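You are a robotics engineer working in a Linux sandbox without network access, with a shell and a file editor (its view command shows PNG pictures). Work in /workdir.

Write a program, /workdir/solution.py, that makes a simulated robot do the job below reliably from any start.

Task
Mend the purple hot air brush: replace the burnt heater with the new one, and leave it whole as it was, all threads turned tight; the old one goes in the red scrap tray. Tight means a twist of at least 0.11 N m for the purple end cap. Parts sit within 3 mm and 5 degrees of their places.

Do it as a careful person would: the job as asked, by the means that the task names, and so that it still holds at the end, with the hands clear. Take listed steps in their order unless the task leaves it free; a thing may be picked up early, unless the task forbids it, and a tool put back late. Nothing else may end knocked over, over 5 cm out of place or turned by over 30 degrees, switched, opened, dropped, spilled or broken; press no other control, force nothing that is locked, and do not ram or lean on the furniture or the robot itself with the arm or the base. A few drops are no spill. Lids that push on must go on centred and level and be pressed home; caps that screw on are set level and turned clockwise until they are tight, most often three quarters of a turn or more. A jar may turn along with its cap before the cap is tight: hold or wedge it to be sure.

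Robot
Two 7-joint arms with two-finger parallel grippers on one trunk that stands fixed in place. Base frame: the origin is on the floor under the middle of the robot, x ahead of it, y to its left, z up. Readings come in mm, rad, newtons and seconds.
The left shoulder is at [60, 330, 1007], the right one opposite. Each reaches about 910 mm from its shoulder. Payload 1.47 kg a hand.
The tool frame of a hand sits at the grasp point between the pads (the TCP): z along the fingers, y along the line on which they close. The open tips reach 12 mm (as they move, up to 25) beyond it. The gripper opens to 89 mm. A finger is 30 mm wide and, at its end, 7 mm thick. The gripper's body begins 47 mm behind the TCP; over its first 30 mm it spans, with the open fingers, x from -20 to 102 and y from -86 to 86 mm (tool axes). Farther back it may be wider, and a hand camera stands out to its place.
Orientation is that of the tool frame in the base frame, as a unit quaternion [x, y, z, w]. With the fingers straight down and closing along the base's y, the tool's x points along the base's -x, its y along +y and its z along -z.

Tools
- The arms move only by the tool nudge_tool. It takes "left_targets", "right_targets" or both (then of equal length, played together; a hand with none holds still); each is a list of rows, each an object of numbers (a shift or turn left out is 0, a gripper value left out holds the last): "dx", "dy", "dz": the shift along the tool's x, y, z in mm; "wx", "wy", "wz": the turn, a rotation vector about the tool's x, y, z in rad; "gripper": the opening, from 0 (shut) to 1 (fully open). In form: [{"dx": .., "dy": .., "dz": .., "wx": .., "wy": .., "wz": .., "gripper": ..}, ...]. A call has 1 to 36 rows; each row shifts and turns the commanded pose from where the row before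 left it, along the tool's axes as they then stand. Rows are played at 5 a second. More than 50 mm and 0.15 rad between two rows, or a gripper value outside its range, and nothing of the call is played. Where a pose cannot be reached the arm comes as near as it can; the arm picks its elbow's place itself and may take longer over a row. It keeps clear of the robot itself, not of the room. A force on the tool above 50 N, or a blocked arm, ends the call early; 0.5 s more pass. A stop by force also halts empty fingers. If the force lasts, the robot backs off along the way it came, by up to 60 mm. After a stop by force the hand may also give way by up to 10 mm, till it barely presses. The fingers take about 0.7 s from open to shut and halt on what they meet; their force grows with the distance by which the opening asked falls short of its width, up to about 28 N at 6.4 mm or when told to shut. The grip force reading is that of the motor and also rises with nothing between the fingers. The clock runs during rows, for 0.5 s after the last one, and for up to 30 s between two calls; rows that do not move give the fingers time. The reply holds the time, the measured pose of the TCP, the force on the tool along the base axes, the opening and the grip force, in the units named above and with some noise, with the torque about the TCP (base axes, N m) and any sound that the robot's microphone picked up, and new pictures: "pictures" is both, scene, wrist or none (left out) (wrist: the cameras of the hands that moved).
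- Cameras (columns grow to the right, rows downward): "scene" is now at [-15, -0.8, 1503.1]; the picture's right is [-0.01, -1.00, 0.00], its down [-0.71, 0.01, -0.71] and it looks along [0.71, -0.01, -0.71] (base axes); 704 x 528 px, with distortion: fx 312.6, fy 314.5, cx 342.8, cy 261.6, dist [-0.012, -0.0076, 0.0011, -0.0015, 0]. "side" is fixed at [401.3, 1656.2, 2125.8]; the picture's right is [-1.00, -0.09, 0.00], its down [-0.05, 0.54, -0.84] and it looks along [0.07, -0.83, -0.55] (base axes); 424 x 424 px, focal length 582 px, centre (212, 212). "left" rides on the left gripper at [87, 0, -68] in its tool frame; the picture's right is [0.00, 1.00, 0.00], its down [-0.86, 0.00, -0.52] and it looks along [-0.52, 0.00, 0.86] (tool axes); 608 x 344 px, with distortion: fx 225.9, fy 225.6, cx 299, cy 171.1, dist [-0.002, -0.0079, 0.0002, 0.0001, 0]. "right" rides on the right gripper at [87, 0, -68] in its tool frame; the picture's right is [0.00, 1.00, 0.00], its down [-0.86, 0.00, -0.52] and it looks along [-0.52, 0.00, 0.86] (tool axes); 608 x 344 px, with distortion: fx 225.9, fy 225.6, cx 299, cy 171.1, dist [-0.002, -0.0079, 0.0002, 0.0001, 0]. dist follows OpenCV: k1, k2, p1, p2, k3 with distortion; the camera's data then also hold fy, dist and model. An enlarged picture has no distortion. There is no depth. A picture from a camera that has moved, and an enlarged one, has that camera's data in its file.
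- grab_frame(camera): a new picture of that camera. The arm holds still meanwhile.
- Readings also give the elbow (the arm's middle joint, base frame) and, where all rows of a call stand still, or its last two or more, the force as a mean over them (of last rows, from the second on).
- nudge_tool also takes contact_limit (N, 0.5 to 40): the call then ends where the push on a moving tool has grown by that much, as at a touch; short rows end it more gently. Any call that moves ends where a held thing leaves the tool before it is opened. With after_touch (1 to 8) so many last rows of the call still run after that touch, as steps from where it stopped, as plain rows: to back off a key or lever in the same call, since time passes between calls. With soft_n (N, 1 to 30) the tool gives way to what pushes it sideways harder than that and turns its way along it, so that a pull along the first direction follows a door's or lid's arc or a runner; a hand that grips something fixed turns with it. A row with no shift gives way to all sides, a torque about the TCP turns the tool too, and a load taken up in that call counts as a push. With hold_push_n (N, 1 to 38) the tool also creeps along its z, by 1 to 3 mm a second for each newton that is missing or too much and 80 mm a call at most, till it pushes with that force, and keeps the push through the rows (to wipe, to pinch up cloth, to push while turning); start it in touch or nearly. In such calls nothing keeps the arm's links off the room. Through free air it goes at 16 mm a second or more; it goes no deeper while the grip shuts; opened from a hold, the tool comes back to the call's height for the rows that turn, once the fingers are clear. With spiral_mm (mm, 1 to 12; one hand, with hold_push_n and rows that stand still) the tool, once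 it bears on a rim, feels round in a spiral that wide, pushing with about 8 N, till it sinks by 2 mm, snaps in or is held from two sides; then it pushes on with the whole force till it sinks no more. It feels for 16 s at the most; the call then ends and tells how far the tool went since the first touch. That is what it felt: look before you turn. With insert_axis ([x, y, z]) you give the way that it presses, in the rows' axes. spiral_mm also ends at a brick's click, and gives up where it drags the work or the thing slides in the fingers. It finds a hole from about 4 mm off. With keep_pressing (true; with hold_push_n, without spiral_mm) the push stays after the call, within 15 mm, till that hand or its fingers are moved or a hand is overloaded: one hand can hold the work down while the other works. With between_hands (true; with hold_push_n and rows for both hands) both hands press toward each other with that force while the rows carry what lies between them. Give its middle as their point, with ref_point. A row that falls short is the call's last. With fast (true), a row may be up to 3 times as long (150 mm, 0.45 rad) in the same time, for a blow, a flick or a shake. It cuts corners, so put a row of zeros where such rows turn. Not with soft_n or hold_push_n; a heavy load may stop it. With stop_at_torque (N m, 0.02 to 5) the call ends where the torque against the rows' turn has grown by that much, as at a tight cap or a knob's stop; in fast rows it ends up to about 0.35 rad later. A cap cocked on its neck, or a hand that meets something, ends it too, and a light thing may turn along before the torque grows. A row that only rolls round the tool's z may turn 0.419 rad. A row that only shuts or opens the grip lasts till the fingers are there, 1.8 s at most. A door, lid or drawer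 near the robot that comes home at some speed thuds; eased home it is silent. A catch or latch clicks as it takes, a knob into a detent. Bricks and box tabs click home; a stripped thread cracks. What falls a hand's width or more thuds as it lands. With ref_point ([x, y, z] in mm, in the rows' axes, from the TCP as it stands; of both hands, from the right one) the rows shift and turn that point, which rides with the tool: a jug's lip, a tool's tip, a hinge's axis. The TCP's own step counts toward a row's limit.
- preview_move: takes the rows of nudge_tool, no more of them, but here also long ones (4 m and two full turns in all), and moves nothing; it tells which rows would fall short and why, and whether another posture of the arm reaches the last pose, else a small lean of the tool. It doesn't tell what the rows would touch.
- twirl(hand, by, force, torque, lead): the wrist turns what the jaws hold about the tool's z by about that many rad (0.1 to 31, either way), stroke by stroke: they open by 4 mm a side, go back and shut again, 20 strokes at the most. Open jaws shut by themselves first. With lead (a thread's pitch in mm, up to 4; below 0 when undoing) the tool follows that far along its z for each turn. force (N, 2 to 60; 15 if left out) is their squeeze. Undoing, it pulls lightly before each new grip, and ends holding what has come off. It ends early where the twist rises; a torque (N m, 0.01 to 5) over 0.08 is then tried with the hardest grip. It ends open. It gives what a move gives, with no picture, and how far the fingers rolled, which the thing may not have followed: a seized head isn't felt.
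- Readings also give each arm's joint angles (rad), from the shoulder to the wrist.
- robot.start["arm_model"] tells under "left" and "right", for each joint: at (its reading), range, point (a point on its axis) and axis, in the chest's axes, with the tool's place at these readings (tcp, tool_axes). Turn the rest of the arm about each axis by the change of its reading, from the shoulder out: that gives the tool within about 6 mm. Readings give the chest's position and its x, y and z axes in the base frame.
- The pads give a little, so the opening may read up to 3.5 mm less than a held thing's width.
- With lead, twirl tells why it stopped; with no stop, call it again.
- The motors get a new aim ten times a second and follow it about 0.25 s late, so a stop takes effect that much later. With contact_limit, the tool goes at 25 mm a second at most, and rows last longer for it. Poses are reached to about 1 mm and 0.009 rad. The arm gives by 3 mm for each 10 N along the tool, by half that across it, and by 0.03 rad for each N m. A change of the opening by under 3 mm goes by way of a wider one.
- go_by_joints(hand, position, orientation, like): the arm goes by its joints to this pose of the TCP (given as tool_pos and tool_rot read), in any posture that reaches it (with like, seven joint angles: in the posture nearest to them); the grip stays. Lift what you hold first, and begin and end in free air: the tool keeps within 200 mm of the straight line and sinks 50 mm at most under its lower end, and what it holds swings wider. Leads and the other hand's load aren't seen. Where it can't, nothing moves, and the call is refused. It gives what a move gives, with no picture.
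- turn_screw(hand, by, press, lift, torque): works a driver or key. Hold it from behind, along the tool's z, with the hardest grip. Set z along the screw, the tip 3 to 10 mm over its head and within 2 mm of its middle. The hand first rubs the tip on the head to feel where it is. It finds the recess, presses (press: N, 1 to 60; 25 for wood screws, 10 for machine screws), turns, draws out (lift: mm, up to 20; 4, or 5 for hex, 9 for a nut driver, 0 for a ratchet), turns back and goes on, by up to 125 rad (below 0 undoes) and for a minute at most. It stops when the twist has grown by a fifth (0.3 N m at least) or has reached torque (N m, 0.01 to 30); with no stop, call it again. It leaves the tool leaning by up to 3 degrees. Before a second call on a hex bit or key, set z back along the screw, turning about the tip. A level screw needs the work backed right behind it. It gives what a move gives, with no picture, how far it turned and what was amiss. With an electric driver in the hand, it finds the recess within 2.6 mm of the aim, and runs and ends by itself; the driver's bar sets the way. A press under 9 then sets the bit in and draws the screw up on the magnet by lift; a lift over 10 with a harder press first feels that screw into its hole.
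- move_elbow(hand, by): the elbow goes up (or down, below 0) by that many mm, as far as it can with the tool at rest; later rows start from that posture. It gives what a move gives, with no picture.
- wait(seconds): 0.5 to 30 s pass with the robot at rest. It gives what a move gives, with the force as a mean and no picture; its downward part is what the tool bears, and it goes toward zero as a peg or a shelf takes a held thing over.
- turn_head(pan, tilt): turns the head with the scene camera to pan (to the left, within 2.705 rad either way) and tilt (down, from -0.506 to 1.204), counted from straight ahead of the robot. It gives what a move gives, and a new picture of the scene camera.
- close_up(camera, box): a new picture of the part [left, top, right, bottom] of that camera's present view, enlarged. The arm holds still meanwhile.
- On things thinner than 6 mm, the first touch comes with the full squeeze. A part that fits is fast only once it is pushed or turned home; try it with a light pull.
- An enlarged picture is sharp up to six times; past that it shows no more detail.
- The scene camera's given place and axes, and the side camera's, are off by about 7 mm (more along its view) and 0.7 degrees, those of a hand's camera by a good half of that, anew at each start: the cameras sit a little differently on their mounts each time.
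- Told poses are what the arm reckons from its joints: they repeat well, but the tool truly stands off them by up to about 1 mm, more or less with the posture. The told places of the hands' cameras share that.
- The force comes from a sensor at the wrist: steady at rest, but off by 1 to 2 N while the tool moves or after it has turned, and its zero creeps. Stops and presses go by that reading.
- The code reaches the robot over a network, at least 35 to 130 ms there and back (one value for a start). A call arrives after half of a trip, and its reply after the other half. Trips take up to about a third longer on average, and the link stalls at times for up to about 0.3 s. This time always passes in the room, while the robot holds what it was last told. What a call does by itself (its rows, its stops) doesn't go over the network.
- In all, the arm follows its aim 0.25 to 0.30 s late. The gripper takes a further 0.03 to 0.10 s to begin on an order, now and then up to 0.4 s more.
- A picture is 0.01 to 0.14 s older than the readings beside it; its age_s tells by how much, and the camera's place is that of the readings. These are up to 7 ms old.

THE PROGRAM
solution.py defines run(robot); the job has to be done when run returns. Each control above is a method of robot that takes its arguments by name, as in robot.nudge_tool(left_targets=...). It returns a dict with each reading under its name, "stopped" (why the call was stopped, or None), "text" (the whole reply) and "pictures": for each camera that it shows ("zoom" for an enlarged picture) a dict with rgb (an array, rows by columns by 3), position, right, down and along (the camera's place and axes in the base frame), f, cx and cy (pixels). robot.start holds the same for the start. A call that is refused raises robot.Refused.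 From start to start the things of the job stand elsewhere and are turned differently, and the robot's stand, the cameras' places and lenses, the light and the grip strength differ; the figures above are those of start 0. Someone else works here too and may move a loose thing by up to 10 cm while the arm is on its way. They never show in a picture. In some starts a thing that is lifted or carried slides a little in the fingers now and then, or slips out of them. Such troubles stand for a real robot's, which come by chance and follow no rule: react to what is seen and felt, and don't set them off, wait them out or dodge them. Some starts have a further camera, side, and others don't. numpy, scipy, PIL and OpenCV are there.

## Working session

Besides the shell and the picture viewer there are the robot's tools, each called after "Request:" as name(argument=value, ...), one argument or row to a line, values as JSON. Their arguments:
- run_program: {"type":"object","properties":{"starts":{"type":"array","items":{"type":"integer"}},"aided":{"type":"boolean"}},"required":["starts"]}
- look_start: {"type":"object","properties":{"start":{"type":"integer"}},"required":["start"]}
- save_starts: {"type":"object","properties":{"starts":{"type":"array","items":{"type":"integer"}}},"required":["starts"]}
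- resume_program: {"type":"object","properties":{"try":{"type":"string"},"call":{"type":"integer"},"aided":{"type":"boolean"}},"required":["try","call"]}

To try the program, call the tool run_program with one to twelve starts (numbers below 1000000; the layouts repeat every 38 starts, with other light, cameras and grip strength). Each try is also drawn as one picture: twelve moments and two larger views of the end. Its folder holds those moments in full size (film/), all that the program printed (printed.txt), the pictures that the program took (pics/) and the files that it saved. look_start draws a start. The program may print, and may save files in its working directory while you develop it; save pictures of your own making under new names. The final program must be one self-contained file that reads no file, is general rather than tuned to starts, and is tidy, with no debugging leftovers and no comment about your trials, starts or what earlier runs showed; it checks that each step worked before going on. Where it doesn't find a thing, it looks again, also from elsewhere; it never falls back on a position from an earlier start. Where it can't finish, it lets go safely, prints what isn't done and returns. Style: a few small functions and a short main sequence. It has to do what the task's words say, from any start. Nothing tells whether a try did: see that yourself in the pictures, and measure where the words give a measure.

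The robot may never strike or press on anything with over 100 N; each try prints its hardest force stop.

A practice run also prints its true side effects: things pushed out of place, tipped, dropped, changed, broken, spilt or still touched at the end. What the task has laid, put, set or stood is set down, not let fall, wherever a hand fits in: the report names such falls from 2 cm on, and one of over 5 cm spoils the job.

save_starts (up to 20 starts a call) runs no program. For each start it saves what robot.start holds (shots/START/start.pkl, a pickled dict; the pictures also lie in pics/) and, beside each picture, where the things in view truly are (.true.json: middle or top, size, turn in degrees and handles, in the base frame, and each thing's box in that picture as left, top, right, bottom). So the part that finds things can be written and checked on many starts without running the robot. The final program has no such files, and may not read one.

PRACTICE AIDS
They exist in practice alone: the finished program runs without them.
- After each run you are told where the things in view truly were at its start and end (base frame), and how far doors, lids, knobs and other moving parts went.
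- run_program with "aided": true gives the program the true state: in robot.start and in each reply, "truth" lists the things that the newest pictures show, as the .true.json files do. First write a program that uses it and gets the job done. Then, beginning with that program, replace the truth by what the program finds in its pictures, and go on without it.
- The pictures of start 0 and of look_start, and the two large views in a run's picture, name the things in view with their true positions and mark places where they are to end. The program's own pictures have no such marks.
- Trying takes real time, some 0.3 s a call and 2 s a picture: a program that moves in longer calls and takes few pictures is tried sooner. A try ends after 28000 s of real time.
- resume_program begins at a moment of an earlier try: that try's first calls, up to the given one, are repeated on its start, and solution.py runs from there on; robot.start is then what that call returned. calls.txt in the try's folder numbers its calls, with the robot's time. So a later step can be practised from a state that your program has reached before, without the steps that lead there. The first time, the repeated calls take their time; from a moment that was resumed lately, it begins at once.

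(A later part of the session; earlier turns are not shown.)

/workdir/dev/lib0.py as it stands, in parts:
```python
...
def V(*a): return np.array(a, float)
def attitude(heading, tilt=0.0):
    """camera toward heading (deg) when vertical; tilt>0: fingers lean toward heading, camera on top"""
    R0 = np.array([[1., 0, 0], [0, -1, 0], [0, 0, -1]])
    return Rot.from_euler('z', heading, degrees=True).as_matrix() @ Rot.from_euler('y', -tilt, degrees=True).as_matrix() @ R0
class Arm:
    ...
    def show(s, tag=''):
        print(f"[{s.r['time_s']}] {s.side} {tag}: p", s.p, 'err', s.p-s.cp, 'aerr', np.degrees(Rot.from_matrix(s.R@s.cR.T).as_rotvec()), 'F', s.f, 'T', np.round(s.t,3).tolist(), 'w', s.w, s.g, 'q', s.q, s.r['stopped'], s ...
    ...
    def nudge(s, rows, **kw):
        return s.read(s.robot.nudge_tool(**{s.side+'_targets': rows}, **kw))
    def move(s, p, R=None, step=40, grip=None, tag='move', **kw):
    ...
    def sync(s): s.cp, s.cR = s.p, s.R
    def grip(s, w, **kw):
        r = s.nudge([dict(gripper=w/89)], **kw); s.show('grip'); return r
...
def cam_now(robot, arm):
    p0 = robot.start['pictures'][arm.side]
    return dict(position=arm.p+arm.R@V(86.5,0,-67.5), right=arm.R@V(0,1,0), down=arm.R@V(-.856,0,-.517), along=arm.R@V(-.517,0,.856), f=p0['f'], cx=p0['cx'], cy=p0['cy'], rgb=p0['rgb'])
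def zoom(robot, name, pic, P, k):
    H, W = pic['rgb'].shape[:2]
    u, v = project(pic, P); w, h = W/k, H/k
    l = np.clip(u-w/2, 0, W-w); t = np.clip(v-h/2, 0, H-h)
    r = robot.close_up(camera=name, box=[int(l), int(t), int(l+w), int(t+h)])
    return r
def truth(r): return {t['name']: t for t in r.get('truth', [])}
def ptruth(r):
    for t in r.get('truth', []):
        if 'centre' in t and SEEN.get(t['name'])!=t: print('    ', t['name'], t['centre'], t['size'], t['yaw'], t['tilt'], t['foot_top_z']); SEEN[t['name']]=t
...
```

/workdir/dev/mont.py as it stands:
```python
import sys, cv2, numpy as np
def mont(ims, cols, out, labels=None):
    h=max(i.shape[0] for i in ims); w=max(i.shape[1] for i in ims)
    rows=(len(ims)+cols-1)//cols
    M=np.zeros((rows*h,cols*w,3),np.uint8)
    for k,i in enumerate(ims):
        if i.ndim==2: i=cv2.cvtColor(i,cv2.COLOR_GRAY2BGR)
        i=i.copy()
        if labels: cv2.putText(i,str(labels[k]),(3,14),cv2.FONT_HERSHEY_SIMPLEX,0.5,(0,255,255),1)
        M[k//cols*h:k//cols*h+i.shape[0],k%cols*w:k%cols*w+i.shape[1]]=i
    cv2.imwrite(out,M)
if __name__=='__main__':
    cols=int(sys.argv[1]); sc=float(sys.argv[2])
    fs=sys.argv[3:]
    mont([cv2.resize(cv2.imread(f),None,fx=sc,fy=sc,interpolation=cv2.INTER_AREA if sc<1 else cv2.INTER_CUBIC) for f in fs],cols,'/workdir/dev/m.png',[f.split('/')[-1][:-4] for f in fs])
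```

Request:
run_program(
  starts=[0],
  aided=true,
)

```text
start 0: the program ran to its end; ended at 67 s after 12 calls; force stops 0; side effects: none; picture: runs/006_start0/film.png
truly, at the start (base frame, mm): bristle barrel middle [570.0, 90.0, 924.0], turned -90.0 degrees; new heater middle [644.0, 48.0, 800.0], turned 112.0 degrees; purple end cap middle [570.0, 90.0, 987.0], turned -90.0 degrees; scrap top [675.0, -130.0, 766.0], turned -90.0 degrees
truly, at the end (base frame, mm): bristle barrel middle [570.0, 90.0, 928.0], turned -89.0 degrees; new heater middle [644.0, 48.0, 800.0], turned 112.0 degrees; purple end cap middle [570.0, 89.0, 990.0], turned -89.0 degrees; scrap top [675.0, -130.0, 766.0], turned -90.0 degrees; purple brush handle middle [569.0, 90.0, 876.0], turned -89.0 degrees; brush repair board middle [620.0, 90.0, 777.0], turned -90.0 degrees; red scrap tray middle [675.0, -130.0, 777.0], turned -90.0 degrees
[2.6] right move: p [ 460.1  -39.5 1050.7] err [0.1 0.5 0.7] aerr [-0.36  0.25  0.07] F [ 0.   0.1 -0.1] T [0.0, 0.01, -0.01] w 88.8 0.0 q [ 1.76 -0.83 -1.13  2.42 -0.83  0.5  -3.06] None []
[3.9] right move: p [520.6  -0.5 974.9] err [ 0.6 -0.5 -0.1] aerr [-0.   -0.08 -0.01] F [0.  0.2 0. ] T [0.0, 0.0, -0.02] w 88.8 0.0 q [ 2.18 -0.83 -1.59  2.25 -1.15  0.35 -2.9 ] None []
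[6.9] left move: p [ 510.3  150.2 1099.7] err [ 0.3  0.2 -0.3] aerr [0.24 0.24 0.16] F [-0.4  0.6  0.6] T [-0.11, -0.06, 0.0] w 60.1 0.0 q [ 0.89  0.04 -0.52  1.62  0.02  1.49 -1.2 ] None []
[9.3] left move: p [ 570.6   90.4 1049.7] err [ 0.6  0.4 -0.3] aerr [-0.11  0.02  0.3 ] F [-0.8  0.7  0.5] T [-0.15, -0.12, 0.0] w 60.1 0.0 q [ 0.92  0.35 -0.62  1.42  0.21  1.44 -0.04] None []
     bristle barrel [570.0, 90.0, 924.0] [47.0, 47.0, 100.0] -90.0 0 [874.0, 974.0]
     new heater [644.0, 48.0, 800.0] [27.0, 26.0, 76.0] 112.0 0 [762.0, 838.0]
     purple end cap [570.0, 90.0, 987.0] [34.0, 34.0, 25.0] -90.0 0 [974.0, 999.0]
     purple brush handle [569.0, 90.0, 872.0] [43.0, 45.0, 220.0] -90.0 0 [762.0, 982.0]
     brush repair board [620.0, 90.0, 777.0] [600.0, 280.0, 54.0] -90.0 0 [750.0, 804.0]
     red scrap tray [675.0, -130.0, 777.0] [120.0, 120.0, 30.0] -90.0 0 [762.0, 792.0]
[10.4] left move: p [570.5  89.8 998.8] err [ 0.5 -0.2 -1.2] aerr [-0.11  0.02  0.08] F [-0.8  0.5  0.9] T [-0.1, -0.12, 0.01] w 60.1 0.1 q [ 0.93  0.36 -0.6   1.56  0.21  1.29 -0.04] None []
[11.2] left move: p [570.4  90.1 995.2] err [ 0.4  0.1 -0.8] aerr [-0.11  0.02  0.08] F [-0.7  0.5  0.8] T [-0.11, -0.09, 0.01] w 60.1 0.1 q [ 0.93  0.35 -0.6   1.57  0.21  1.28 -0.04] None []
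[13.0] left grip: p [570.4  90.2 995.3] err [ 0.4  0.2 -0.7] aerr [-0.11  0.02  0.08] F [-0.7  0.7  1. ] T [-0.13, -0.08, 0.01] w 34.0 27.7 q [ 0.93  0.35 -0.6   1.57  0.21  1.28 -0.04] None []
[67.0] left twirl: p [569.6  90.  999. ] err [-0.4  0.   3. ] aerr [  0.02   0.11 -19.15] F [-0.8  0.5  0.6] T [-0.1, -0.13, 0.0] w 51.7 0.1 q [ 0.64  0.31 -0.23  1.56  0.07  1.28 -0.29] None ['fingers rolled: -6.004', 'strokes: 6']
     bristle barrel [570.0, 90.0, 928.0] [47.0, 47.0, 100.0] -89.0 0 [877.0, 978.0]
     purple end cap [570.0, 89.0, 990.0] [34.0, 34.0, 25.0] -89.0 0 [977.0, 1003.0]
     purple brush handle [569.0, 90.0, 876.0] [43.0, 45.0, 220.0] -89.0 0 [765.0, 986.0]
```

```bash
cd /workdir; python3 dev/mont.py 2 1 runs/006_start0/pics/*zoom.png
```

```text
(no output)
```

View /workdir/dev/m.png

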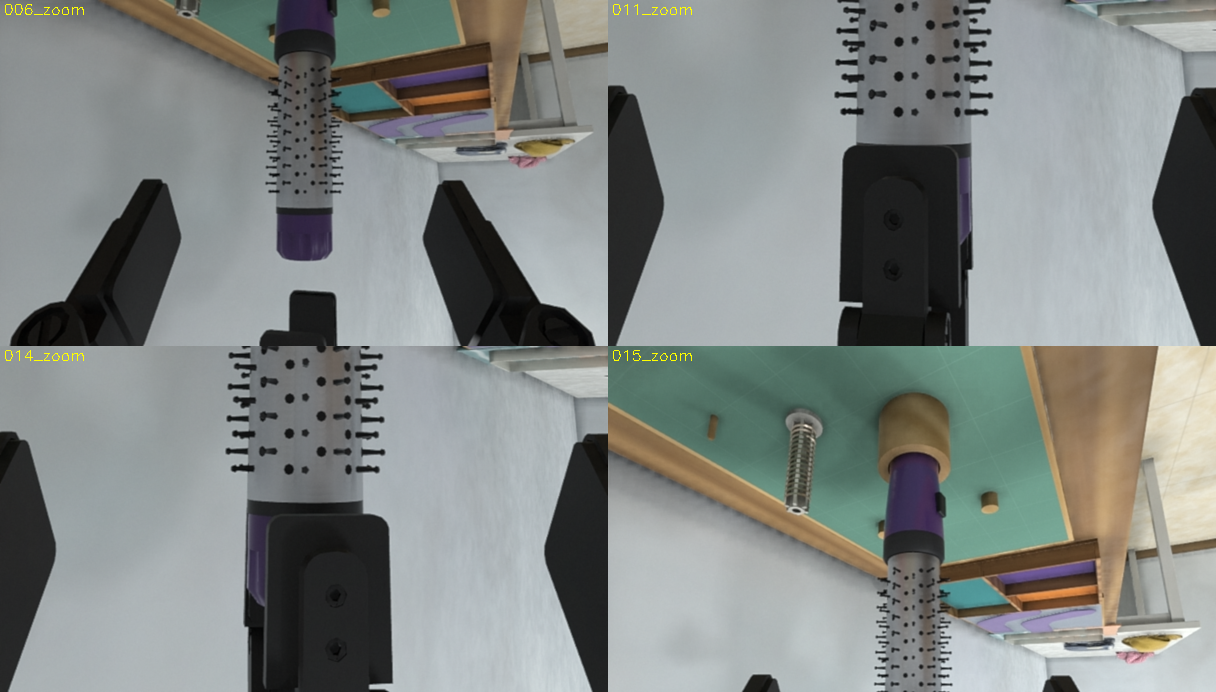

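View /workdir/runs/006_start0/film.png

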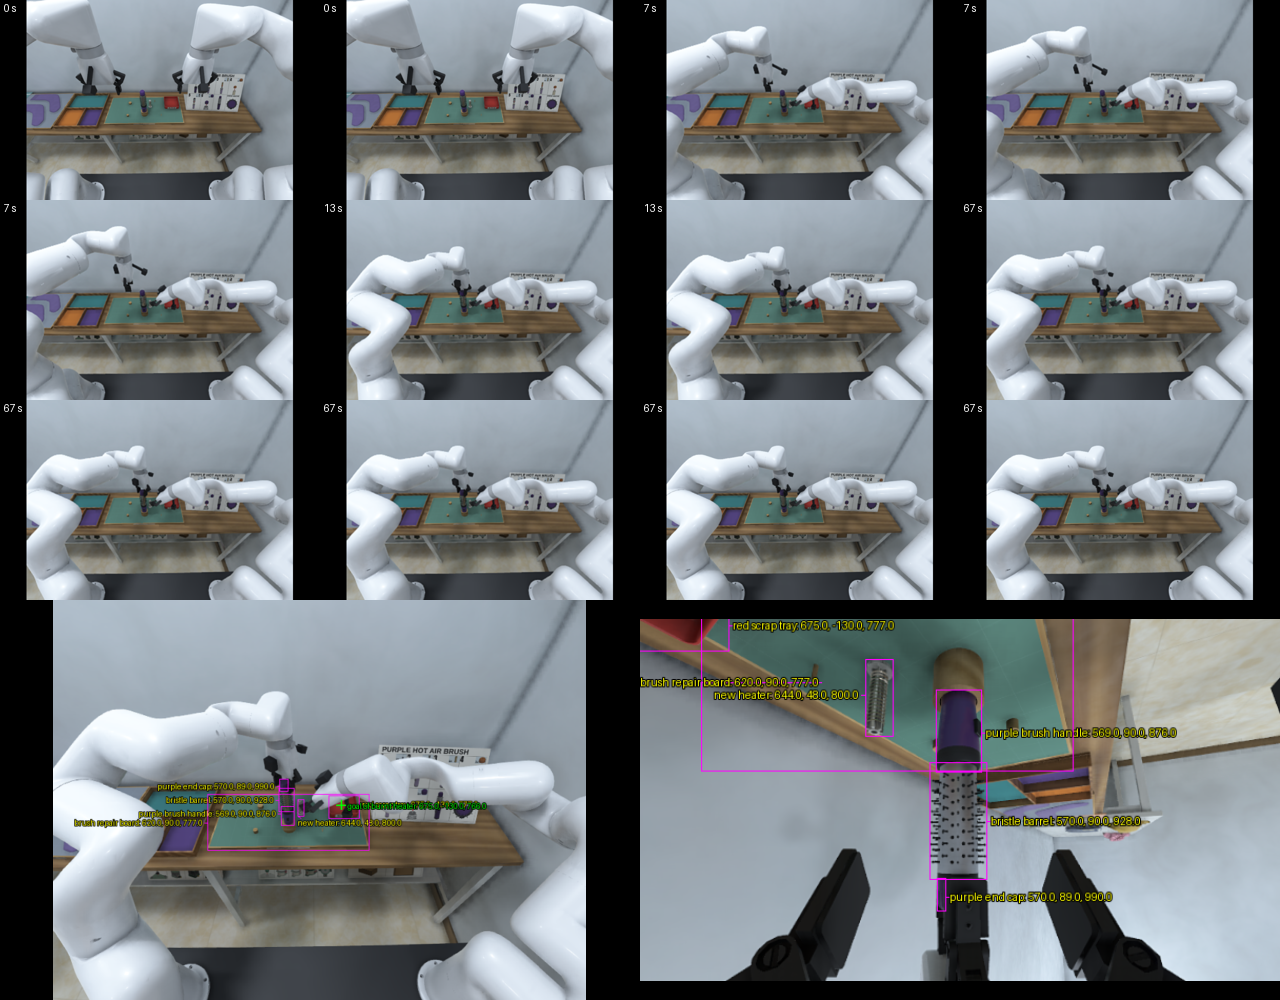

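```bash
cd /workdir; cat > dev/e2.py <<'EOF'
def run(robot):
    T = truth(robot.start)
    L, Rr = Arm(robot,'left'), Arm(robot,'right')
    sc = robot.start['pictures']['scene']
    b = np.array(T['purple end cap']['centre']); b[2]=0
    Rr.move(b+V(-110,-130,1050), attitude(-120,-45)); Rr.move(b+V(-50,-90,975))
    def look(z,k=2):
        r = zoom(robot,'right',cam_now(robot,Rr),b+V(0,0,z),k); ptruth(r)
    A = attitude(-90,0)
    L.move(b+V(-60,60,1100), A, grip=60); A=attitude(-40,0); L.move(b+V(0,0,1050), A)
    L.move(b+V(0,0,1006)); L.move(b+V(0,0,1002))
    L.grip(0)
    look(980,3)
    for h in (-37,-34,-30,-20,0,40,80,140):
        r=L.move(L.cp, attitude(h,0)); print('truth' in r and len(r['truth']))
        look(980,3)
EOF
cat dev/lib0.py dev/e2.py > solution.py
```

```text
(no output)
```

Request:
run_program(
  starts=[0],
  aided=true,
)

```text
start 0: the program ran to its end; ended at 23 s after 24 calls; force stops 0; side effects: hb tip is still touched; picture: runs/007_start0/film.png
truly, at the start (base frame, mm): bristle barrel middle [570.0, 90.0, 924.0], turned -90.0 degrees; new heater middle [644.0, 48.0, 800.0], turned 112.0 degrees; purple end cap middle [570.0, 90.0, 987.0], turned -90.0 degrees; scrap top [675.0, -130.0, 766.0], turned -90.0 degrees
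truly, at the end (base frame, mm): bristle barrel middle [570.0, 90.0, 925.0], turned -90.0 degrees; new heater middle [644.0, 48.0, 800.0], turned 112.0 degrees; purple end cap middle [570.0, 90.0, 988.0], turned 90.0 degrees; scrap top [675.0, -130.0, 766.0], turned -90.0 degrees; purple brush handle middle [569.0, 90.0, 873.0], turned -90.0 degrees; brush repair board middle [620.0, 90.0, 777.0], turned -90.0 degrees; red scrap tray middle [675.0, -130.0, 777.0], turned -90.0 degrees
2   1.3  -0.34] None []
7
     purple end cap [570.0, 90.0, 987.0] [34.0, 34.0, 25.0] -87.0 0 [974.0, 999.0]
[14.3] left move: p [ 569.9   90.2 1001.6] err [-0.1  0.2 -0.4] aerr [ 0.14  0.08 -0.3 ] F [-0.8  0.6  0.9] T [-0.12, -0.1, -0.09] w 34.4 27.3 q [ 0.93  0.35 -0.6   1.55  0.2   1.3  -0.29] None []
7
     purple end cap [570.0, 90.0, 987.0] [34.0, 34.0, 25.0] -84.0 0 [974.0, 999.0]
     purple brush handle [569.0, 90.0, 873.0] [43.0, 45.0, 220.0] -90.0 0 [762.0, 983.0]
[15.2] left move: p [ 569.9   90.2 1001.7] err [-0.1  0.2 -0.3] aerr [0.14 0.08 0.09] F [-0.8  0.6  0.8] T [-0.13, -0.1, -0.05] w 34.4 27.6 q [ 0.94  0.36 -0.61  1.55  0.21  1.31 -0.22] None []
7
     bristle barrel [570.0, 90.0, 925.0] [47.0, 47.0, 100.0] -90.0 0 [875.0, 975.0]
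     purple end cap [570.0, 90.0, 987.0] [34.0, 34.0, 25.0] -80.0 0 [975.0, 1000.0]
     purple brush handle [569.0, 90.0, 873.0] [43.0, 45.0, 220.0] -90.0 0 [763.0, 983.0]
[16.3] left move: p [ 570.1   90.1 1001.9] err [ 0.1  0.1 -0.1] aerr [0.15 0.21 0.08] F [-0.7  0.8  0.8] T [-0.12, -0.1, 0.01] w 34.4 27.6 q [ 0.95  0.36 -0.63  1.55  0.21  1.31 -0.05] None []
7
     purple end cap [570.0, 90.0, 987.0] [34.0, 34.0, 25.0] -70.0 0 [975.0, 1000.0]
[17.6] left move: p [ 570.1   90.1 1002.1] err [0.1 0.1 0.1] aerr [0.11 0.23 0.23] F [-0.9  0.7  0.9] T [-0.1, -0.12, 0.02] w 34.4 27.2 q [ 0.98  0.37 -0.66  1.54  0.23  1.31  0.29] None []
7
     purple end cap [570.0, 90.0, 987.0] [34.0, 34.0, 25.0] -50.0 0 [975.0, 1000.0]
[19.3] left move: p [ 570.    90.1 1002.4] err [0.  0.1 0.4] aerr [ 0.    0.   -0.12] F [-0.6  0.5  0.8] T [-0.11, -0.08, 0.01] w 34.4 27.7 q [ 1.08  0.4  -0.79  1.55  0.29  1.32  0.95] None []
7
     purple end cap [570.0, 90.0, 988.0] [34.0, 34.0, 25.0] -10.0 0 [975.0, 1000.0]
[21.0] left move: p [ 569.9   90.1 1002.6] err [-0.1  0.1  0.6] aerr [-0.16  0.01 -0.14] F [-0.5  0.5  3.2] T [-0.09, -0.07, -0.01] w 34.4 27.9 q [ 1.16  0.44 -0.92  1.54  0.36  1.33  1.6 ] None []
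7
     purple end cap [570.0, 90.0, 988.0] [34.0, 34.0, 25.0] 30.0 0 [975.0, 1000.0]
[23.3] left move: p [ 570.    90.2 1003. ] err [0.  0.2 1. ] aerr [0.04 0.11 0.12] F [-0.6  0.1  3.3] T [-0.21, 0.05, -0.03] w 34.4 27.5 q [ 1.28  0.53 -1.1   1.53  0.48  1.38  2.58] None []
7
     bristle barrel [570.0, 90.0, 925.0] [47.0, 47.0, 100.0] -90.0 0 [875.0, 976.0]
     purple end cap [570.0, 90.0, 988.0] [34.0, 34.0, 25.0] 90.0 0 [976.0, 1001.0]
     purple brush handle [569.0, 90.0, 873.0] [43.0, 45.0, 220.0] -90.0 0 [763.0, 984.0]
```

```bash
cd /workdir; cat $(ls -d runs/* | tail -1)/printed.txt | tail -n +7 | cut -c1-200
```

```text
[12.5] left grip: p [ 570.    90.3 1001.4] err [ 0.   0.3 -0.6] aerr [ 0.15  0.07 -0.24] F [-0.7  0.6  0.8] T [-0.11, -0.1, 0.0] w 34.4 27.8 q [ 0.93  0.35 -0.59  1.55  0.2   1.3  -0.39] None []
     bristle barrel [570.0, 90.0, 924.0] [47.0, 47.0, 100.0] -90.0 0 [874.0, 974.0]
     new heater [644.0, 48.0, 800.0] [27.0, 26.0, 76.0] 112.0 0 [762.0, 838.0]
     purple end cap [570.0, 90.0, 987.0] [34.0, 34.0, 25.0] -90.0 0 [974.0, 999.0]
     purple brush handle [569.0, 90.0, 872.0] [43.0, 45.0, 220.0] -90.0 0 [762.0, 982.0]
     brush repair board [620.0, 90.0, 777.0] [600.0, 280.0, 54.0] -90.0 0 [750.0, 804.0]
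     red scrap tray [675.0, -130.0, 777.0] [120.0, 120.0, 30.0] -90.0 0 [762.0, 792.0]
[13.4] left move: p [ 570.    90.2 1001.5] err [ 0.   0.2 -0.5] aerr [ 0.14  0.07 -0.2 ] F [-0.7  0.8  1. ] T [-0.13, -0.11, -0.1] w 34.4 27.4 q [ 0.93  0.35 -0.59  1.55  0.2   1.3  -0.34] None []
7
     purple end cap [570.0, 90.0, 987.0] [34.0, 34.0, 25.0] -87.0 0 [974.0, 999.0]
[14.3] left move: p [ 569.9   90.2 1001.6] err [-0.1  0.2 -0.4] aerr [ 0.14  0.08 -0.3 ] F [-0.8  0.6  0.9] T [-0.12, -0.1, -0.09] w 34.4 27.3 q [ 0.93  0.35 -0.6   1.55  0.2   1.3  -0.29] None []
7
     purple end cap [570.0, 90.0, 987.0] [34.0, 34.0, 25.0] -84.0 0 [974.0, 999.0]
     purple brush handle [569.0, 90.0, 873.0] [43.0, 45.0, 220.0] -90.0 0 [762.0, 983.0]
[15.2] left move: p [ 569.9   90.2 1001.7] err [-0.1  0.2 -0.3] aerr [0.14 0.08 0.09] F [-0.8  0.6  0.8] T [-0.13, -0.1, -0.05] w 34.4 27.6 q [ 0.94  0.36 -0.61  1.55  0.21  1.31 -0.22] None []
7
     bristle barrel [570.0, 90.0, 925.0] [47.0, 47.0, 100.0] -90.0 0 [875.0, 975.0]
     purple end cap [570.0, 90.0, 987.0] [34.0, 34.0, 25.0] -80.0 0 [975.0, 1000.0]
     purple brush handle [569.0, 90.0, 873.0] [43.0, 45.0, 220.0] -90.0 0 [763.0, 983.0]
[16.3] left move: p [ 570.1   90.1 1001.9] err [ 0.1  0.1 -0.1] aerr [0.15 0.21 0.08] F [-0.7  0.8  0.8] T [-0.12, -0.1, 0.01] w 34.4 27.6 q [ 0.95  0.36 -0.63  1.55  0.21  1.31 -0.05] None []
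7
     purple end cap [570.0, 90.0, 987.0] [34.0, 34.0, 25.0] -70.0 0 [975.0, 1000.0]
[17.6] left move: p [ 570.1   90.1 1002.1] err [0.1 0.1 0.1] aerr [0.11 0.23 0.23] F [-0.9  0.7  0.9] T [-0.1, -0.12, 0.02] w 34.4 27.2 q [ 0.98  0.37 -0.66  1.54  0.23  1.31  0.29] None []
7
     purple end cap [570.0, 90.0, 987.0] [34.0, 34.0, 25.0] -50.0 0 [975.0, 1000.0]
[19.3] left move: p [ 570.    90.1 1002.4] err [0.  0.1 0.4] aerr [ 0.    0.   -0.12] F [-0.6  0.5  0.8] T [-0.11, -0.08, 0.01] w 34.4 27.7 q [ 1.08  0.4  -0.79  1.55  0.29  1.32  0.95] None []
7
     purple end cap [570.0, 90.0, 988.0] [34.0, 34.0, 25.0] -10.0 0 [975.0, 1000.0]
[21.0] left move: p [ 569.9   90.1 1002.6] err [-0.1  0.1  0.6] aerr [-0.16  0.01 -0.14] F [-0.5  0.5  3.2] T [-0.09, -0.07, -0.01] w 34.4 27.9 q [ 1.16  0.44 -0.92  1.54  0.36  1.33  1.6 ] None []
7
     purple end cap [570.0, 90.0, 988.0] [34.0, 34.0, 25.0] 30.0 0 [975.0, 1000.0]
[23.3] left move: p [ 570.    90.2 1003. ] err [0.  0.2 1. ] aerr [0.04 0.11 0.12] F [-0.6  0.1  3.3] T [-0.21, 0.05, -0.03] w 34.4 27.5 q [ 1.28  0.53 -1.1   1.53  0.48  1.38  2.58] None []
7
     bristle barrel [570.0, 90.0, 925.0] [47.0, 47.0, 100.0] -90.0 0 [875.0, 976.0]
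     purple end cap [570.0, 90.0, 988.0] [34.0, 34.0, 25.0] 90.0 0 [976.0, 1001.0]
     purple brush handle [569.0, 90.0, 873.0] [43.0, 45.0, 220.0] -90.0 0 [763.0, 984.0]
```

```bash
cd /workdir; cat > dev/e2.py <<'EOF'
def run(robot):
    L, Rr = Arm(robot,'left'), Arm(robot,'right')
    b = V(570,90,0)
    robot.start['pictures']={'right':robot.grab_frame(camera='right')['pictures']['right']}
    def look(z,k=2):
        r = zoom(robot,'right',cam_now(robot,Rr),b+V(0,0,z),k); ptruth(r)
    L.cp=b+V(0,0,1002); L.cR=attitude(140,0)
    for k in range(3):
        L.grip(46)
        L.nudge([dict(wz=np.pi/8)]*8); L.cR=attitude(-40,0); L.show('back')
        look(980,5)
        L.grip(0)
        L.move(L.cp+V(0,0,.5), attitude(50,0))
        L.move(L.cp+V(0,0,.5), attitude(140,0))
    L.move(L.cp+V(0,0,2)); look(980,5)
    L.move(L.cp+V(0,0,2))
    L.move(L.cp+V(0,0,10)); look(980,5)
EOF
cat dev/lib0.py dev/e2.py > solution.py
```

```text
(no output)
```

Request:
resume_program(
  try="007_start0",
  call=24,
  aided=true,
)

```text
start 0: the program ran to its end; ended at 58 s after 24 calls; force stops 0; side effects: hb tip is still touched; picture: runs/008_start0/film.png
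truly, at the start (base frame, mm): bristle barrel middle [570.0, 90.0, 924.0], turned -90.0 degrees; new heater middle [644.0, 48.0, 800.0], turned 112.0 degrees; purple end cap middle [570.0, 90.0, 987.0], turned -90.0 degrees; scrap top [675.0, -130.0, 766.0], turned -90.0 degrees
truly, at the end (base frame, mm): bristle barrel middle [568.0, 90.0, 932.0], turned -89.0 degrees; new heater middle [639.0, 48.0, 803.0], turned 112.0 degrees; purple end cap middle [569.0, 90.0, 997.0], turned -88.0 degrees; scrap top [671.0, -130.0, 768.0], turned -90.0 degrees; purple brush handle middle [565.0, 90.0, 881.0], turned -89.0 degrees; brush repair board middle [614.0, 90.0, 781.0], turned -90.0 degrees; red scrap tray middle [671.0, -130.0, 779.0], turned -90.0 degrees
0.2] T [-0.01, -0.03, -0.01] w 46.4 0.0 q [ 1.27  0.53 -1.1   1.53  0.47  1.37  2.58] None []
[47.4] left back: p [ 569.8   90.5 1001.4] err [-0.2  0.5 -2.6] aerr [-0.11  0.04  0.01] F [-0.6  0.9  0.7] T [-0.15, -0.09, 0.01] w 46.4 0.1 q [ 0.93  0.35 -0.59  1.55  0.2   1.3  -0.39] None []
     bristle barrel [570.0, 90.0, 927.0] [47.0, 47.0, 100.0] -90.0 0 [877.0, 977.0]
     purple end cap [570.0, 90.0, 991.0] [34.0, 34.0, 25.0] 92.0 0 [978.0, 1003.0]
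     purple brush handle [569.0, 90.0, 875.0] [43.0, 45.0, 220.0] -90.0 0 [765.0, 985.0]
[49.0] left grip: p [ 570.    90.  1002.1] err [ 0.   0.  -1.9] aerr [-0.11  0.04  0.01] F [-0.8  0.7  0.8] T [-0.13, -0.12, 0.0] w 34.0 27.5 q [ 0.93  0.35 -0.59  1.55  0.2   1.3  -0.39] None []
[52.1] left move: p [ 570.3   90.1 1002.6] err [ 0.3  0.1 -1.9] aerr [-0.06 -0.15  0.05] F [-0.8  0.2  3.5] T [-0.14, -0.08, -0.01] w 34.0 27.3 q [ 1.1   0.41 -0.82  1.55  0.3   1.32  1.12] None []
[55.1] left move: p [ 570.2   90.8 1003.2] err [ 0.2  0.8 -1.8] aerr [-0.19 -0.18  0.38] F [-0.2 -0.1  3.1] T [-0.05, -0.04, -0.02] w 34.0 27.5 q [ 1.27  0.52 -1.09  1.54  0.46  1.37  2.59] None []
[55.9] left move: p [ 570.1   90.8 1003.2] err [ 0.1  0.8 -3.8] aerr [-0.19 -0.18  0.23] F [0.  0.1 1.1] T [-0.07, -0.04, 0.01] w 34.0 27.7 q [ 1.27  0.51 -1.09  1.54  0.46  1.37  2.59] None []
     bristle barrel [570.0, 90.0, 927.0] [47.0, 47.0, 100.0] -90.0 0 [877.0, 978.0]
     purple end cap [570.0, 91.0, 992.0] [34.0, 34.0, 25.0] -88.0 0 [979.0, 1004.0]
     purple brush handle [569.0, 90.0, 875.0] [43.0, 45.0, 220.0] -90.0 0 [765.0, 986.0]
[56.8] left move: p [ 570.    90.8 1003.3] err [ 0.   0.8 -5.7] aerr [-0.19 -0.18  0.12] F [ 0.3  0.  -4.1] T [-0.05, -0.1, 0.01] w 34.0 28.1 q [ 1.27  0.51 -1.09  1.54  0.46  1.37  2.59] None []
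[57.6] left move: p [ 569.2   90.5 1008.3] err [ -0.8   0.5 -10.7] aerr [-0.1   0.4   0.12] F [ -0.1  -0.6 -16.2] T [-0.13, 0.15, -0.01] w 34.0 27.5 q [ 1.26  0.51 -1.08  1.52  0.46  1.4   2.59] None []
     bristle barrel [568.0, 90.0, 932.0] [47.0, 47.0, 100.0] -89.0 1 [882.0, 983.0]
     new heater [639.0, 48.0, 803.0] [27.0, 26.0, 76.0] 112.0 1 [765.0, 841.0]
     purple end cap [569.0, 90.0, 997.0] [34.0, 34.0, 25.0] -88.0 1 [984.0, 1009.0]
     purple brush handle [565.0, 90.0, 880.0] [43.0, 45.0, 220.0] -89.0 1 [770.0, 991.0]
     brush repair board [614.0, 90.0, 781.0] [600.0, 280.0, 54.0] -90.0 1 [750.0, 811.0]
     red scrap tray [671.0, -130.0, 779.0] [120.0, 120.0, 30.0] -90.0 1 [763.0, 796.0]
```

```bash
cd /workdir; python3 dev/mont.py 3 0.7 $(ls -d runs/* | tail -1)/pics/*zoom.png
```

```text
(no output)
```

View /workdir/dev/m.png

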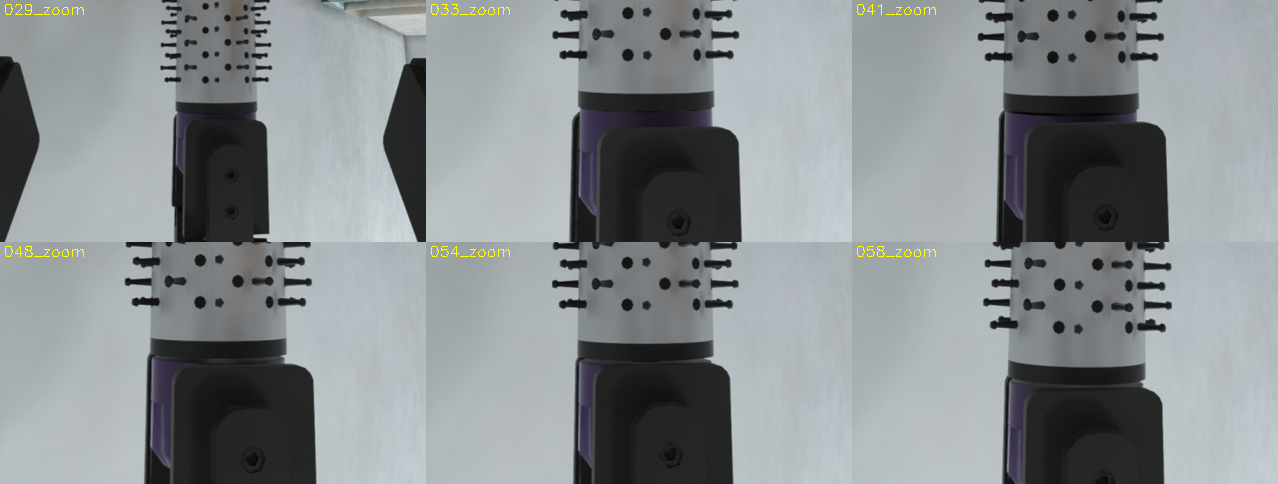

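```bash
cd /workdir; cat runs/008_start0/printed.txt | grep -v "new heater\|board\|tray" | sed 's/aerr \[[^]]*\]//; s/q \[.*\] None/ /' | cut -c1-200 | head -34
```

```text
[24.4] left grip: p [ 570.    90.1 1002. ] err [0.  0.1 0. ]  F [-0.4  0.1  0.4] T [-0.03, -0.06, 0.0] w 46.4 0.1   []
[26.6] left back: p [ 570.5   91.  1002.3] err [0.5 1.  0.3]  F [-0.5  0.7  0.3] T [-0.14, -0.07, 0.0] w 46.4 0.1   []
     bristle barrel [570.0, 90.0, 925.0] [47.0, 47.0, 100.0] -90.0 0 [875.0, 976.0]
     purple end cap [570.0, 90.0, 988.0] [34.0, 34.0, 25.0] 90.0 0 [976.0, 1001.0]
     purple brush handle [569.0, 90.0, 873.0] [43.0, 45.0, 220.0] -90.0 0 [763.0, 984.0]
[27.7] left grip: p [ 570.    90.4 1002.2] err [0.  0.4 0.2]  F [-1.1 -0.2  1. ] T [-0.17, -0.06, 0.0] w 34.0 28.0   []
[30.8] left move: p [ 570.4   90.6 1002.7] err [0.4 0.6 0.2]  F [-0.9  0.2  3.5] T [-0.13, -0.05, 0.0] w 34.0 27.6   []
[33.8] left move: p [ 569.9   90.8 1003.4] err [-0.1  0.8  0.4]  F [-0.3 -0.1  2.8] T [-0.05, 0.0, -0.02] w 34.0 28.4   []
[34.8] left grip: p [ 569.9   90.8 1002.2] err [-0.1  0.8 -0.8]  F [-0.3  0.1  0.1] T [-0.03, -0.04, -0.01] w 46.4 0.0   []
[37.0] left back: p [ 569.7   90.5 1001.7] err [-0.3  0.5 -1.3]  F [-0.8  0.7  0.4] T [-0.13, -0.13, 0.0] w 46.4 0.0   []
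     bristle barrel [570.0, 90.0, 926.0] [47.0, 47.0, 100.0] -90.0 0 [876.0, 976.0]
     purple end cap [570.0, 91.0, 989.0] [34.0, 34.0, 25.0] -89.0 0 [977.0, 1002.0]
     purple brush handle [569.0, 90.0, 874.0] [43.0, 45.0, 220.0] -90.0 0 [764.0, 984.0]
[38.1] left grip: p [ 569.9   90.3 1001.7] err [-0.1  0.3 -1.3]  F [-0.7  1.4  0.8] T [-0.06, -0.09, 0.02] w 34.0 28.3   []
[41.1] left move: p [ 569.8   90.  1002.3] err [-0.2  0.  -1.2]  F [-0.6  0.5  0.6] T [-0.11, -0.09, 0.01] w 34.0 27.6   []
[44.1] left move: p [ 569.8   89.8 1002.8] err [-0.2 -0.2 -1.2]  F [-3.2  0.6  3.7] T [-0.25, 0.07, -0.02] w 34.0 28.4   []
[45.2] left grip: p [ 570.3   90.1 1001.4] err [ 0.3  0.1 -2.6]  F [-0.2 -0.1  0.2] T [-0.01, -0.03, -0.01] w 46.4 0.0   []
[47.4] left back: p [ 569.8   90.5 1001.4] err [-0.2  0.5 -2.6]  F [-0.6  0.9  0.7] T [-0.15, -0.09, 0.01] w 46.4 0.1   []
     bristle barrel [570.0, 90.0, 927.0] [47.0, 47.0, 100.0] -90.0 0 [877.0, 977.0]
     purple end cap [570.0, 90.0, 991.0] [34.0, 34.0, 25.0] 92.0 0 [978.0, 1003.0]
     purple brush handle [569.0, 90.0, 875.0] [43.0, 45.0, 220.0] -90.0 0 [765.0, 985.0]
[49.0] left grip: p [ 570.    90.  1002.1] err [ 0.   0.  -1.9]  F [-0.8  0.7  0.8] T [-0.13, -0.12, 0.0] w 34.0 27.5   []
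[52.1] left move: p [ 570.3   90.1 1002.6] err [ 0.3  0.1 -1.9]  F [-0.8  0.2  3.5] T [-0.14, -0.08, -0.01] w 34.0 27.3   []
[55.1] left move: p [ 570.2   90.8 1003.2] err [ 0.2  0.8 -1.8]  F [-0.2 -0.1  3.1] T [-0.05, -0.04, -0.02] w 34.0 27.5   []
[55.9] left move: p [ 570.1   90.8 1003.2] err [ 0.1  0.8 -3.8]  F [0.  0.1 1.1] T [-0.07, -0.04, 0.01] w 34.0 27.7   []
     bristle barrel [570.0, 90.0, 927.0] [47.0, 47.0, 100.0] -90.0 0 [877.0, 978.0]
     purple end cap [570.0, 91.0, 992.0] [34.0, 34.0, 25.0] -88.0 0 [979.0, 1004.0]
     purple brush handle [569.0, 90.0, 875.0] [43.0, 45.0, 220.0] -90.0 0 [765.0, 986.0]
[56.8] left move: p [ 570.    90.8 1003.3] err [ 0.   0.8 -5.7]  F [ 0.3  0.  -4.1] T [-0.05, -0.1, 0.01] w 34.0 28.1   []
[57.6] left move: p [ 569.2   90.5 1008.3] err [ -0.8   0.5 -10.7]  F [ -0.1  -0.6 -16.2] T [-0.13, 0.15, -0.01] w 34.0 27.5   []
     bristle barrel [568.0, 90.0, 932.0] [47.0, 47.0, 100.0] -89.0 1 [882.0, 983.0]
     purple end cap [569.0, 90.0, 997.0] [34.0, 34.0, 25.0] -88.0 1 [984.0, 1009.0]
     purple brush handle [565.0, 90.0, 880.0] [43.0, 45.0, 220.0] -89.0 1 [770.0, 991.0]
```

```bash
cd /workdir; cat > dev/e2.py <<'EOF'
def run(robot):
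    L, Rr = Arm(robot,'left'), Arm(robot,'right')
    b = V(570,90,0)
    robot.start['pictures']={'right':robot.grab_frame(camera='right')['pictures']['right']}
    def look(z,k=2):
        r = zoom(robot,'right',cam_now(robot,Rr),b+V(0,0,z),k); ptruth(r)
    L.cp=b+V(0,0,1002); L.cR=attitude(140,0)
    L.grip(46); ptruth(L.r)
    ptruth(robot.wait(seconds=15)); print('waited')
    L.nudge([dict(wz=np.pi/8)]*14); L.cR=attitude(-175,0); L.show('back'); ptruth(L.r)
    L.grip(0)
    for k in range(3):
        for j in range(2):
            L.nudge([dict(wz=-np.pi/8, dz=-0.05)]*7); L.sync(); L.show('turn'); ptruth(L.r)
        L.nudge([dict(dz=-2),{},{}]); L.show('pull');ptruth(L.r)
        if L.f[2]>-1: 
            L.nudge([dict(dz=-1.5),{},{}]); L.show('pull');ptruth(L.r)
            if L.f[2]>-1: break
        L.grip(46); L.sync(); L.move(b+V(0,0,1003+k))
        L.nudge([dict(wz=np.pi/8)]*14); L.show('back'); ptruth(L.r)
        L.grip(0)
    look(980,5)
EOF
cat dev/lib0.py dev/e2.py > solution.py
cat > dev/p.sh <<'EOF'
#!/bin/bash
d=${1:-$(ls -d /workdir/runs/* | tail -1)}
cat $d/printed.txt | sed 's/aerr \[[^]]*\]//; s/q \[[^]]*\] None/ /; s/ \[\]$//; s/  */ /g' | cut -c1-240
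EOF
chmod +x dev/p.sh
```

```text
(no output)
```

Request:
resume_program(
  try="007_start0",
  call=24,
  aided=true,
)

```text
start 0: the program ran to its end; ended at 76 s after 24 calls; force stops 0; side effects: hb tip is still touched; picture: runs/009_start0/film.png
truly, at the start (base frame, mm): bristle barrel middle [570.0, 90.0, 924.0], turned -90.0 degrees; new heater middle [644.0, 48.0, 800.0], turned 112.0 degrees; purple end cap middle [570.0, 90.0, 987.0], turned -90.0 degrees; scrap top [675.0, -130.0, 766.0], turned -90.0 degrees
truly, at the end (base frame, mm): bristle barrel middle [570.0, 90.0, 928.0], turned -90.0 degrees; new heater middle [644.0, 48.0, 800.0], turned 112.0 degrees; purple end cap middle [570.0, 90.0, 996.0], turned -45.0 degrees; scrap top [675.0, -130.0, 766.0], turned -90.0 degrees; purple brush handle middle [569.0, 90.0, 876.0], turned -90.0 degrees; brush repair board middle [620.0, 90.0, 777.0], turned -90.0 degrees; red scrap tray middle [675.0, -130.0, 777.0], turned -90.0 degrees
 [765.0, 985.0]
[62.2] left pull: p [ 570.1   90.4 1007. ] err [0.1 0.1 0.1] aerr [-0.11  0.04  0.15] F [-0.2  0.  -4.4] T [-0.06, -0.09, 0.01] w 34.0 27.7 q [ 1.25  0.5  -1.06  1.53  0.44  1.37  2.6 ] None []
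     purple end cap [570.0, 90.0, 991.0] [34.0, 34.0, 25.0] 0.0 0 [979.0, 1004.0]
[63.6] left grip: p [ 570.2   90.4 1007.2] err [0.2 0.1 0.3] aerr [-0.11  0.04 -0.  ] F [-0.4  0.   0.2] T [-0.02, -0.06, -0.01] w 46.0 0.0 q [ 1.25  0.5  -1.06  1.52  0.44  1.37  2.6 ] None []
[64.5] left move: p [ 570.    90.5 1005.8] err [0.  0.5 1.8] aerr [0.15 0.07 0.  ] F [-0.4  0.   0.2] T [-0.02, -0.06, 0.0] w 46.0 0.1 q [ 1.25  0.5  -1.06  1.53  0.44  1.37  2.6 ] None []
[68.0] left back: p [ 569.5   90.  1005.1] err [-0.5  0.   1.1] aerr [ 0.3   0.26 45.18] F [ 0.1 -0.2 -0.1] T [0.04, 0.02, -0.01] w 46.0 0.1 q [ 0.61  0.31 -0.21  1.54  0.07  1.3  -2.65] None []
[69.6] left grip: p [ 569.7   89.9 1005.5] err [-0.3 -0.1  1.5] aerr [ 0.37  0.11 45.06] F [0.  0.  0.5] T [0.08, -0.02, 0.0] w 34.0 28.7 q [ 0.62  0.31 -0.21  1.54  0.06  1.31 -2.65] None []
[71.6] left turn: p [ 570.4   89.5 1006. ] err [0. 0. 0.] aerr [0. 0. 0.] F [-0.8  0.3  0.6] T [-0.32, -0.17, 0.02] w 34.0 27.7 q [ 0.92  0.35 -0.58  1.54  0.2   1.31  0.01] None []
     purple end cap [569.0, 89.0, 992.0] [34.0, 34.0, 25.0] 158.0 0 [979.0, 1004.0]
[73.6] left turn: p [ 569.6   90.2 1006.9] err [0. 0. 0.] aerr [0. 0. 0.] F [-0.6 -0.1  0. ] T [-0.03, -0.04, -0.01] w 34.0 28.2 q [ 1.25  0.5  -1.06  1.53  0.44  1.37  2.6 ] None []
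     purple end cap [570.0, 90.0, 992.0] [34.0, 34.0, 25.0] -45.0 0 [980.0, 1005.0]
[74.8] left pull: p [ 570.2   90.1 1008.6] err [ 0.6 -0.1  1.7] aerr [ 0.    0.   -0.25] F [-0.3  0.1 -0.1] T [-0.03, -0.06, 0.0] w 34.0 28.0 q [ 1.25  0.5  -1.06  1.52  0.44  1.38  2.6 ] None []
     bristle barrel [570.0, 90.0, 927.0] [47.0, 47.0, 100.0] -90.0 0 [877.0, 978.0]
     purple end cap [570.0, 90.0, 994.0] [34.0, 34.0, 25.0] -45.0 0 [982.0, 1007.0]
     purple brush handle [569.0, 90.0, 875.0] [43.0, 45.0, 220.0] -90.0 0 [765.0, 986.0]
[76.0] left pull: p [ 570.3   90.4 1010.9] err [0.7 0.2 4. ] aerr [ 0.    0.   -0.25] F [-0.3  0.1 -0.3] T [-0.03, -0.06, -0.01] w 34.0 27.8 q [ 1.25  0.5  -1.06  1.52  0.44  1.38  2.6 ] None []
     bristle barrel [570.0, 90.0, 928.0] [47.0, 47.0, 100.0] -90.0 0 [877.0, 978.0]
     purple end cap [570.0, 90.0, 996.0] [34.0, 34.0, 25.0] -45.0 0 [984.0, 1009.0]
     purple brush handle [569.0, 90.0, 876.0] [43.0, 45.0, 220.0] -90.0 0 [765.0, 986.0]
```

```bash
cd /workdir; dev/p.sh | head -30
```

```text
[24.4] left grip: p [ 570.1 90.2 1001.8] err [ 0.1 0.2 -0.2] F [-0.4 0.1 0.4] T [-0.03, -0.06, 0.0] w 46.4 0.0 
 bristle barrel [570.0, 90.0, 925.0] [47.0, 47.0, 100.0] -90.0 0 [875.0, 976.0]
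 new heater [644.0, 48.0, 800.0] [27.0, 26.0, 76.0] 112.0 0 [762.0, 838.0]
 purple end cap [570.0, 90.0, 988.0] [34.0, 34.0, 25.0] 90.0 0 [976.0, 1001.0]
 purple brush handle [569.0, 90.0, 873.0] [43.0, 45.0, 220.0] -90.0 0 [763.0, 984.0]
 brush repair board [620.0, 90.0, 777.0] [600.0, 280.0, 54.0] -90.0 0 [750.0, 804.0]
 red scrap tray [675.0, -130.0, 777.0] [120.0, 120.0, 30.0] -90.0 0 [762.0, 792.0]
waited
[43.4] left back: p [ 569.9 90.3 1001.8] err [-0.1 0.3 -0.2] F [ 0.2 0. -0.1] T [0.01, 0.03, -0.01] w 46.4 0.1 
[44.4] left grip: p [ 570.1 90.4 1001.5] err [ 0.1 0.4 -0.5] F [-0.1 0.1 0.1] T [0.02, -0.02, 0.0] w 34.4 28.3 
[46.4] left turn: p [ 569.8 90.3 1002. ] err [0. 0. 0.] F [-0.8 0.3 0.6] T [-0.12, -0.05, 0.02] w 34.4 27.7 
 bristle barrel [570.0, 90.0, 926.0] [47.0, 47.0, 100.0] -90.0 0 [876.0, 976.0]
 purple end cap [570.0, 90.0, 989.0] [34.0, 34.0, 25.0] -112.0 0 [976.0, 1001.0]
 purple brush handle [569.0, 90.0, 874.0] [43.0, 45.0, 220.0] -90.0 0 [764.0, 984.0]
[48.5] left turn: p [ 570. 90. 1002.5] err [0. 0. 0.] F [-0.5 0. -2.3] T [-0.14, 0.0, 0.01] w 34.0 27.8 
 purple end cap [570.0, 90.0, 990.0] [34.0, 34.0, 25.0] 45.0 0 [977.0, 1002.0]
[49.7] left pull: p [ 570.1 90.1 1002.7] err [0.1 0.1 0.2] F [-0.2 0.1 -5. ] T [-0.05, -0.05, 0.01] w 34.0 27.9 
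[51.1] left grip: p [ 570.3 90. 1002.8] err [0.3 0. 0.3] F [-0.3 0.3 0.2] T [-0.06, -0.05, 0.0] w 46.4 0.0 
[51.9] left move: p [ 570.2 90.1 1005.3] err [0.2 0.1 2.3] F [-0.4 0.1 0.2] T [-0.03, -0.06, 0.0] w 46.4 0.0 
[55.4] left back: p [ 569.7 89.8 1005.7] err [-0.3 -0.2 2.7] F [-0.2 -0.4 0.2] T [0.05, -0.02, -0.01] w 46.4 0.2 
[56.9] left grip: p [ 569.8 90.3 1005.8] err [-0.2 0.3 2.8] F [0.1 0.1 0.2] T [0.0, -0.01, -0.02] w 34.0 27.3 
[59.0] left turn: p [ 569.5 90. 1006.4] err [0. 0. 0.] F [-0.7 0. 0.5] T [-0.39, 0.0, 0.02] w 34.0 27.4 
 bristle barrel [570.0, 90.0, 927.0] [47.0, 47.0, 100.0] -90.0 0 [876.0, 977.0]
 purple end cap [569.0, 90.0, 990.0] [34.0, 34.0, 25.0] -157.0 0 [978.0, 1003.0]
 purple brush handle [569.0, 90.0, 875.0] [43.0, 45.0, 220.0] -90.0 0 [764.0, 985.0]
[61.0] left turn: p [ 570. 90.3 1006.9] err [0. 0. 0.] F [-0.3 -0.6 0.2] T [-0.19, -0.01, 0.01] w 34.0 28.2 
 bristle barrel [570.0, 90.0, 927.0] [47.0, 47.0, 100.0] -90.0 0 [877.0, 977.0]
 purple end cap [570.0, 90.0, 991.0] [34.0, 34.0, 25.0] 0.0 0 [978.0, 1004.0]
 purple brush handle [569.0, 90.0, 875.0] [43.0, 45.0, 220.0] -90.0 0 [765.0, 985.0]
[62.2] left pull: p [ 570.1 90.4 1007. ] err [0.1 0.1 0.1] F [-0.2 0. -4.4] T [-0.06, -0.09, 0.01] w 34.0 27.7 
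```

```bash
cd /workdir; cat > dev/util.py <<'EOF'
import json, cv2, numpy as np, glob
np.set_printoptions(precision=2, suppress=True, linewidth=160)
def load(f):
    d=json.load(open(f[:-4]+'.json'))
    d={k:(np.array(v) if isinstance(v,list) else v) for k,v in d.items()}
    d['rgb']=cv2.imread(f)[:,:,::-1].copy()
    return d
def ray(p,u,v): return p['along']+p['right']*(u-p['cx'])/p['f']+p['down']*(v-p['cy'])/p.get('fy',p['f'])
def onz(p,u,v,z):
    r=ray(p,u,v); return p['position']+r*(z-p['position'][2])/r[2]
EOF
python3 - <<'EOF'
import sys; sys.path.insert(0,'dev')
from util import *
p=load('runs/002_start0/pics/001_zoom.png')
print('cap',onz(p,328,95,999)); print('heater top',onz(p,446,233,838)); print('flange',onz(p,451,327,766))
for n,u,v in [('big',144,285),('med',106,474),('thin',521,255),('thin',621,468)]: print(n,onz(p,u,v,762))
for z in (774,778,782): print(z,onz(p,140,265,z),onz(p,103,455,z), onz(p,521,231,z))
print(onz(p,117,265,778)-onz(p,163,265,778), onz(p,84,455,778)-onz(p,121,455,778))
EOF
```

```text
cap [557.88  83.21 999.  ]
heater top [634.52  42.43 838.  ]
flange [634.5   42.48 766.  ]
big [670.42 212.32 762.  ]
med [541.89 212.8  762.  ]
thin [691.14   4.99 762.  ]
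thin [543.06 -45.03 762.  ]
774 [674.22 213.2  774.  ] [544.58 212.69 774.  ] [698.16   4.88 774.  ]
778 [670.44 212.03 778.  ] [541.51 211.52 778.  ] [694.25   4.85 778.  ]
782 [666.66 210.86 782.  ] [538.44 210.35 782.  ] [690.33   4.82 782.  ]
[ 0.25 25.01  0.  ] [ 0.18 18.28  0.  ]
```

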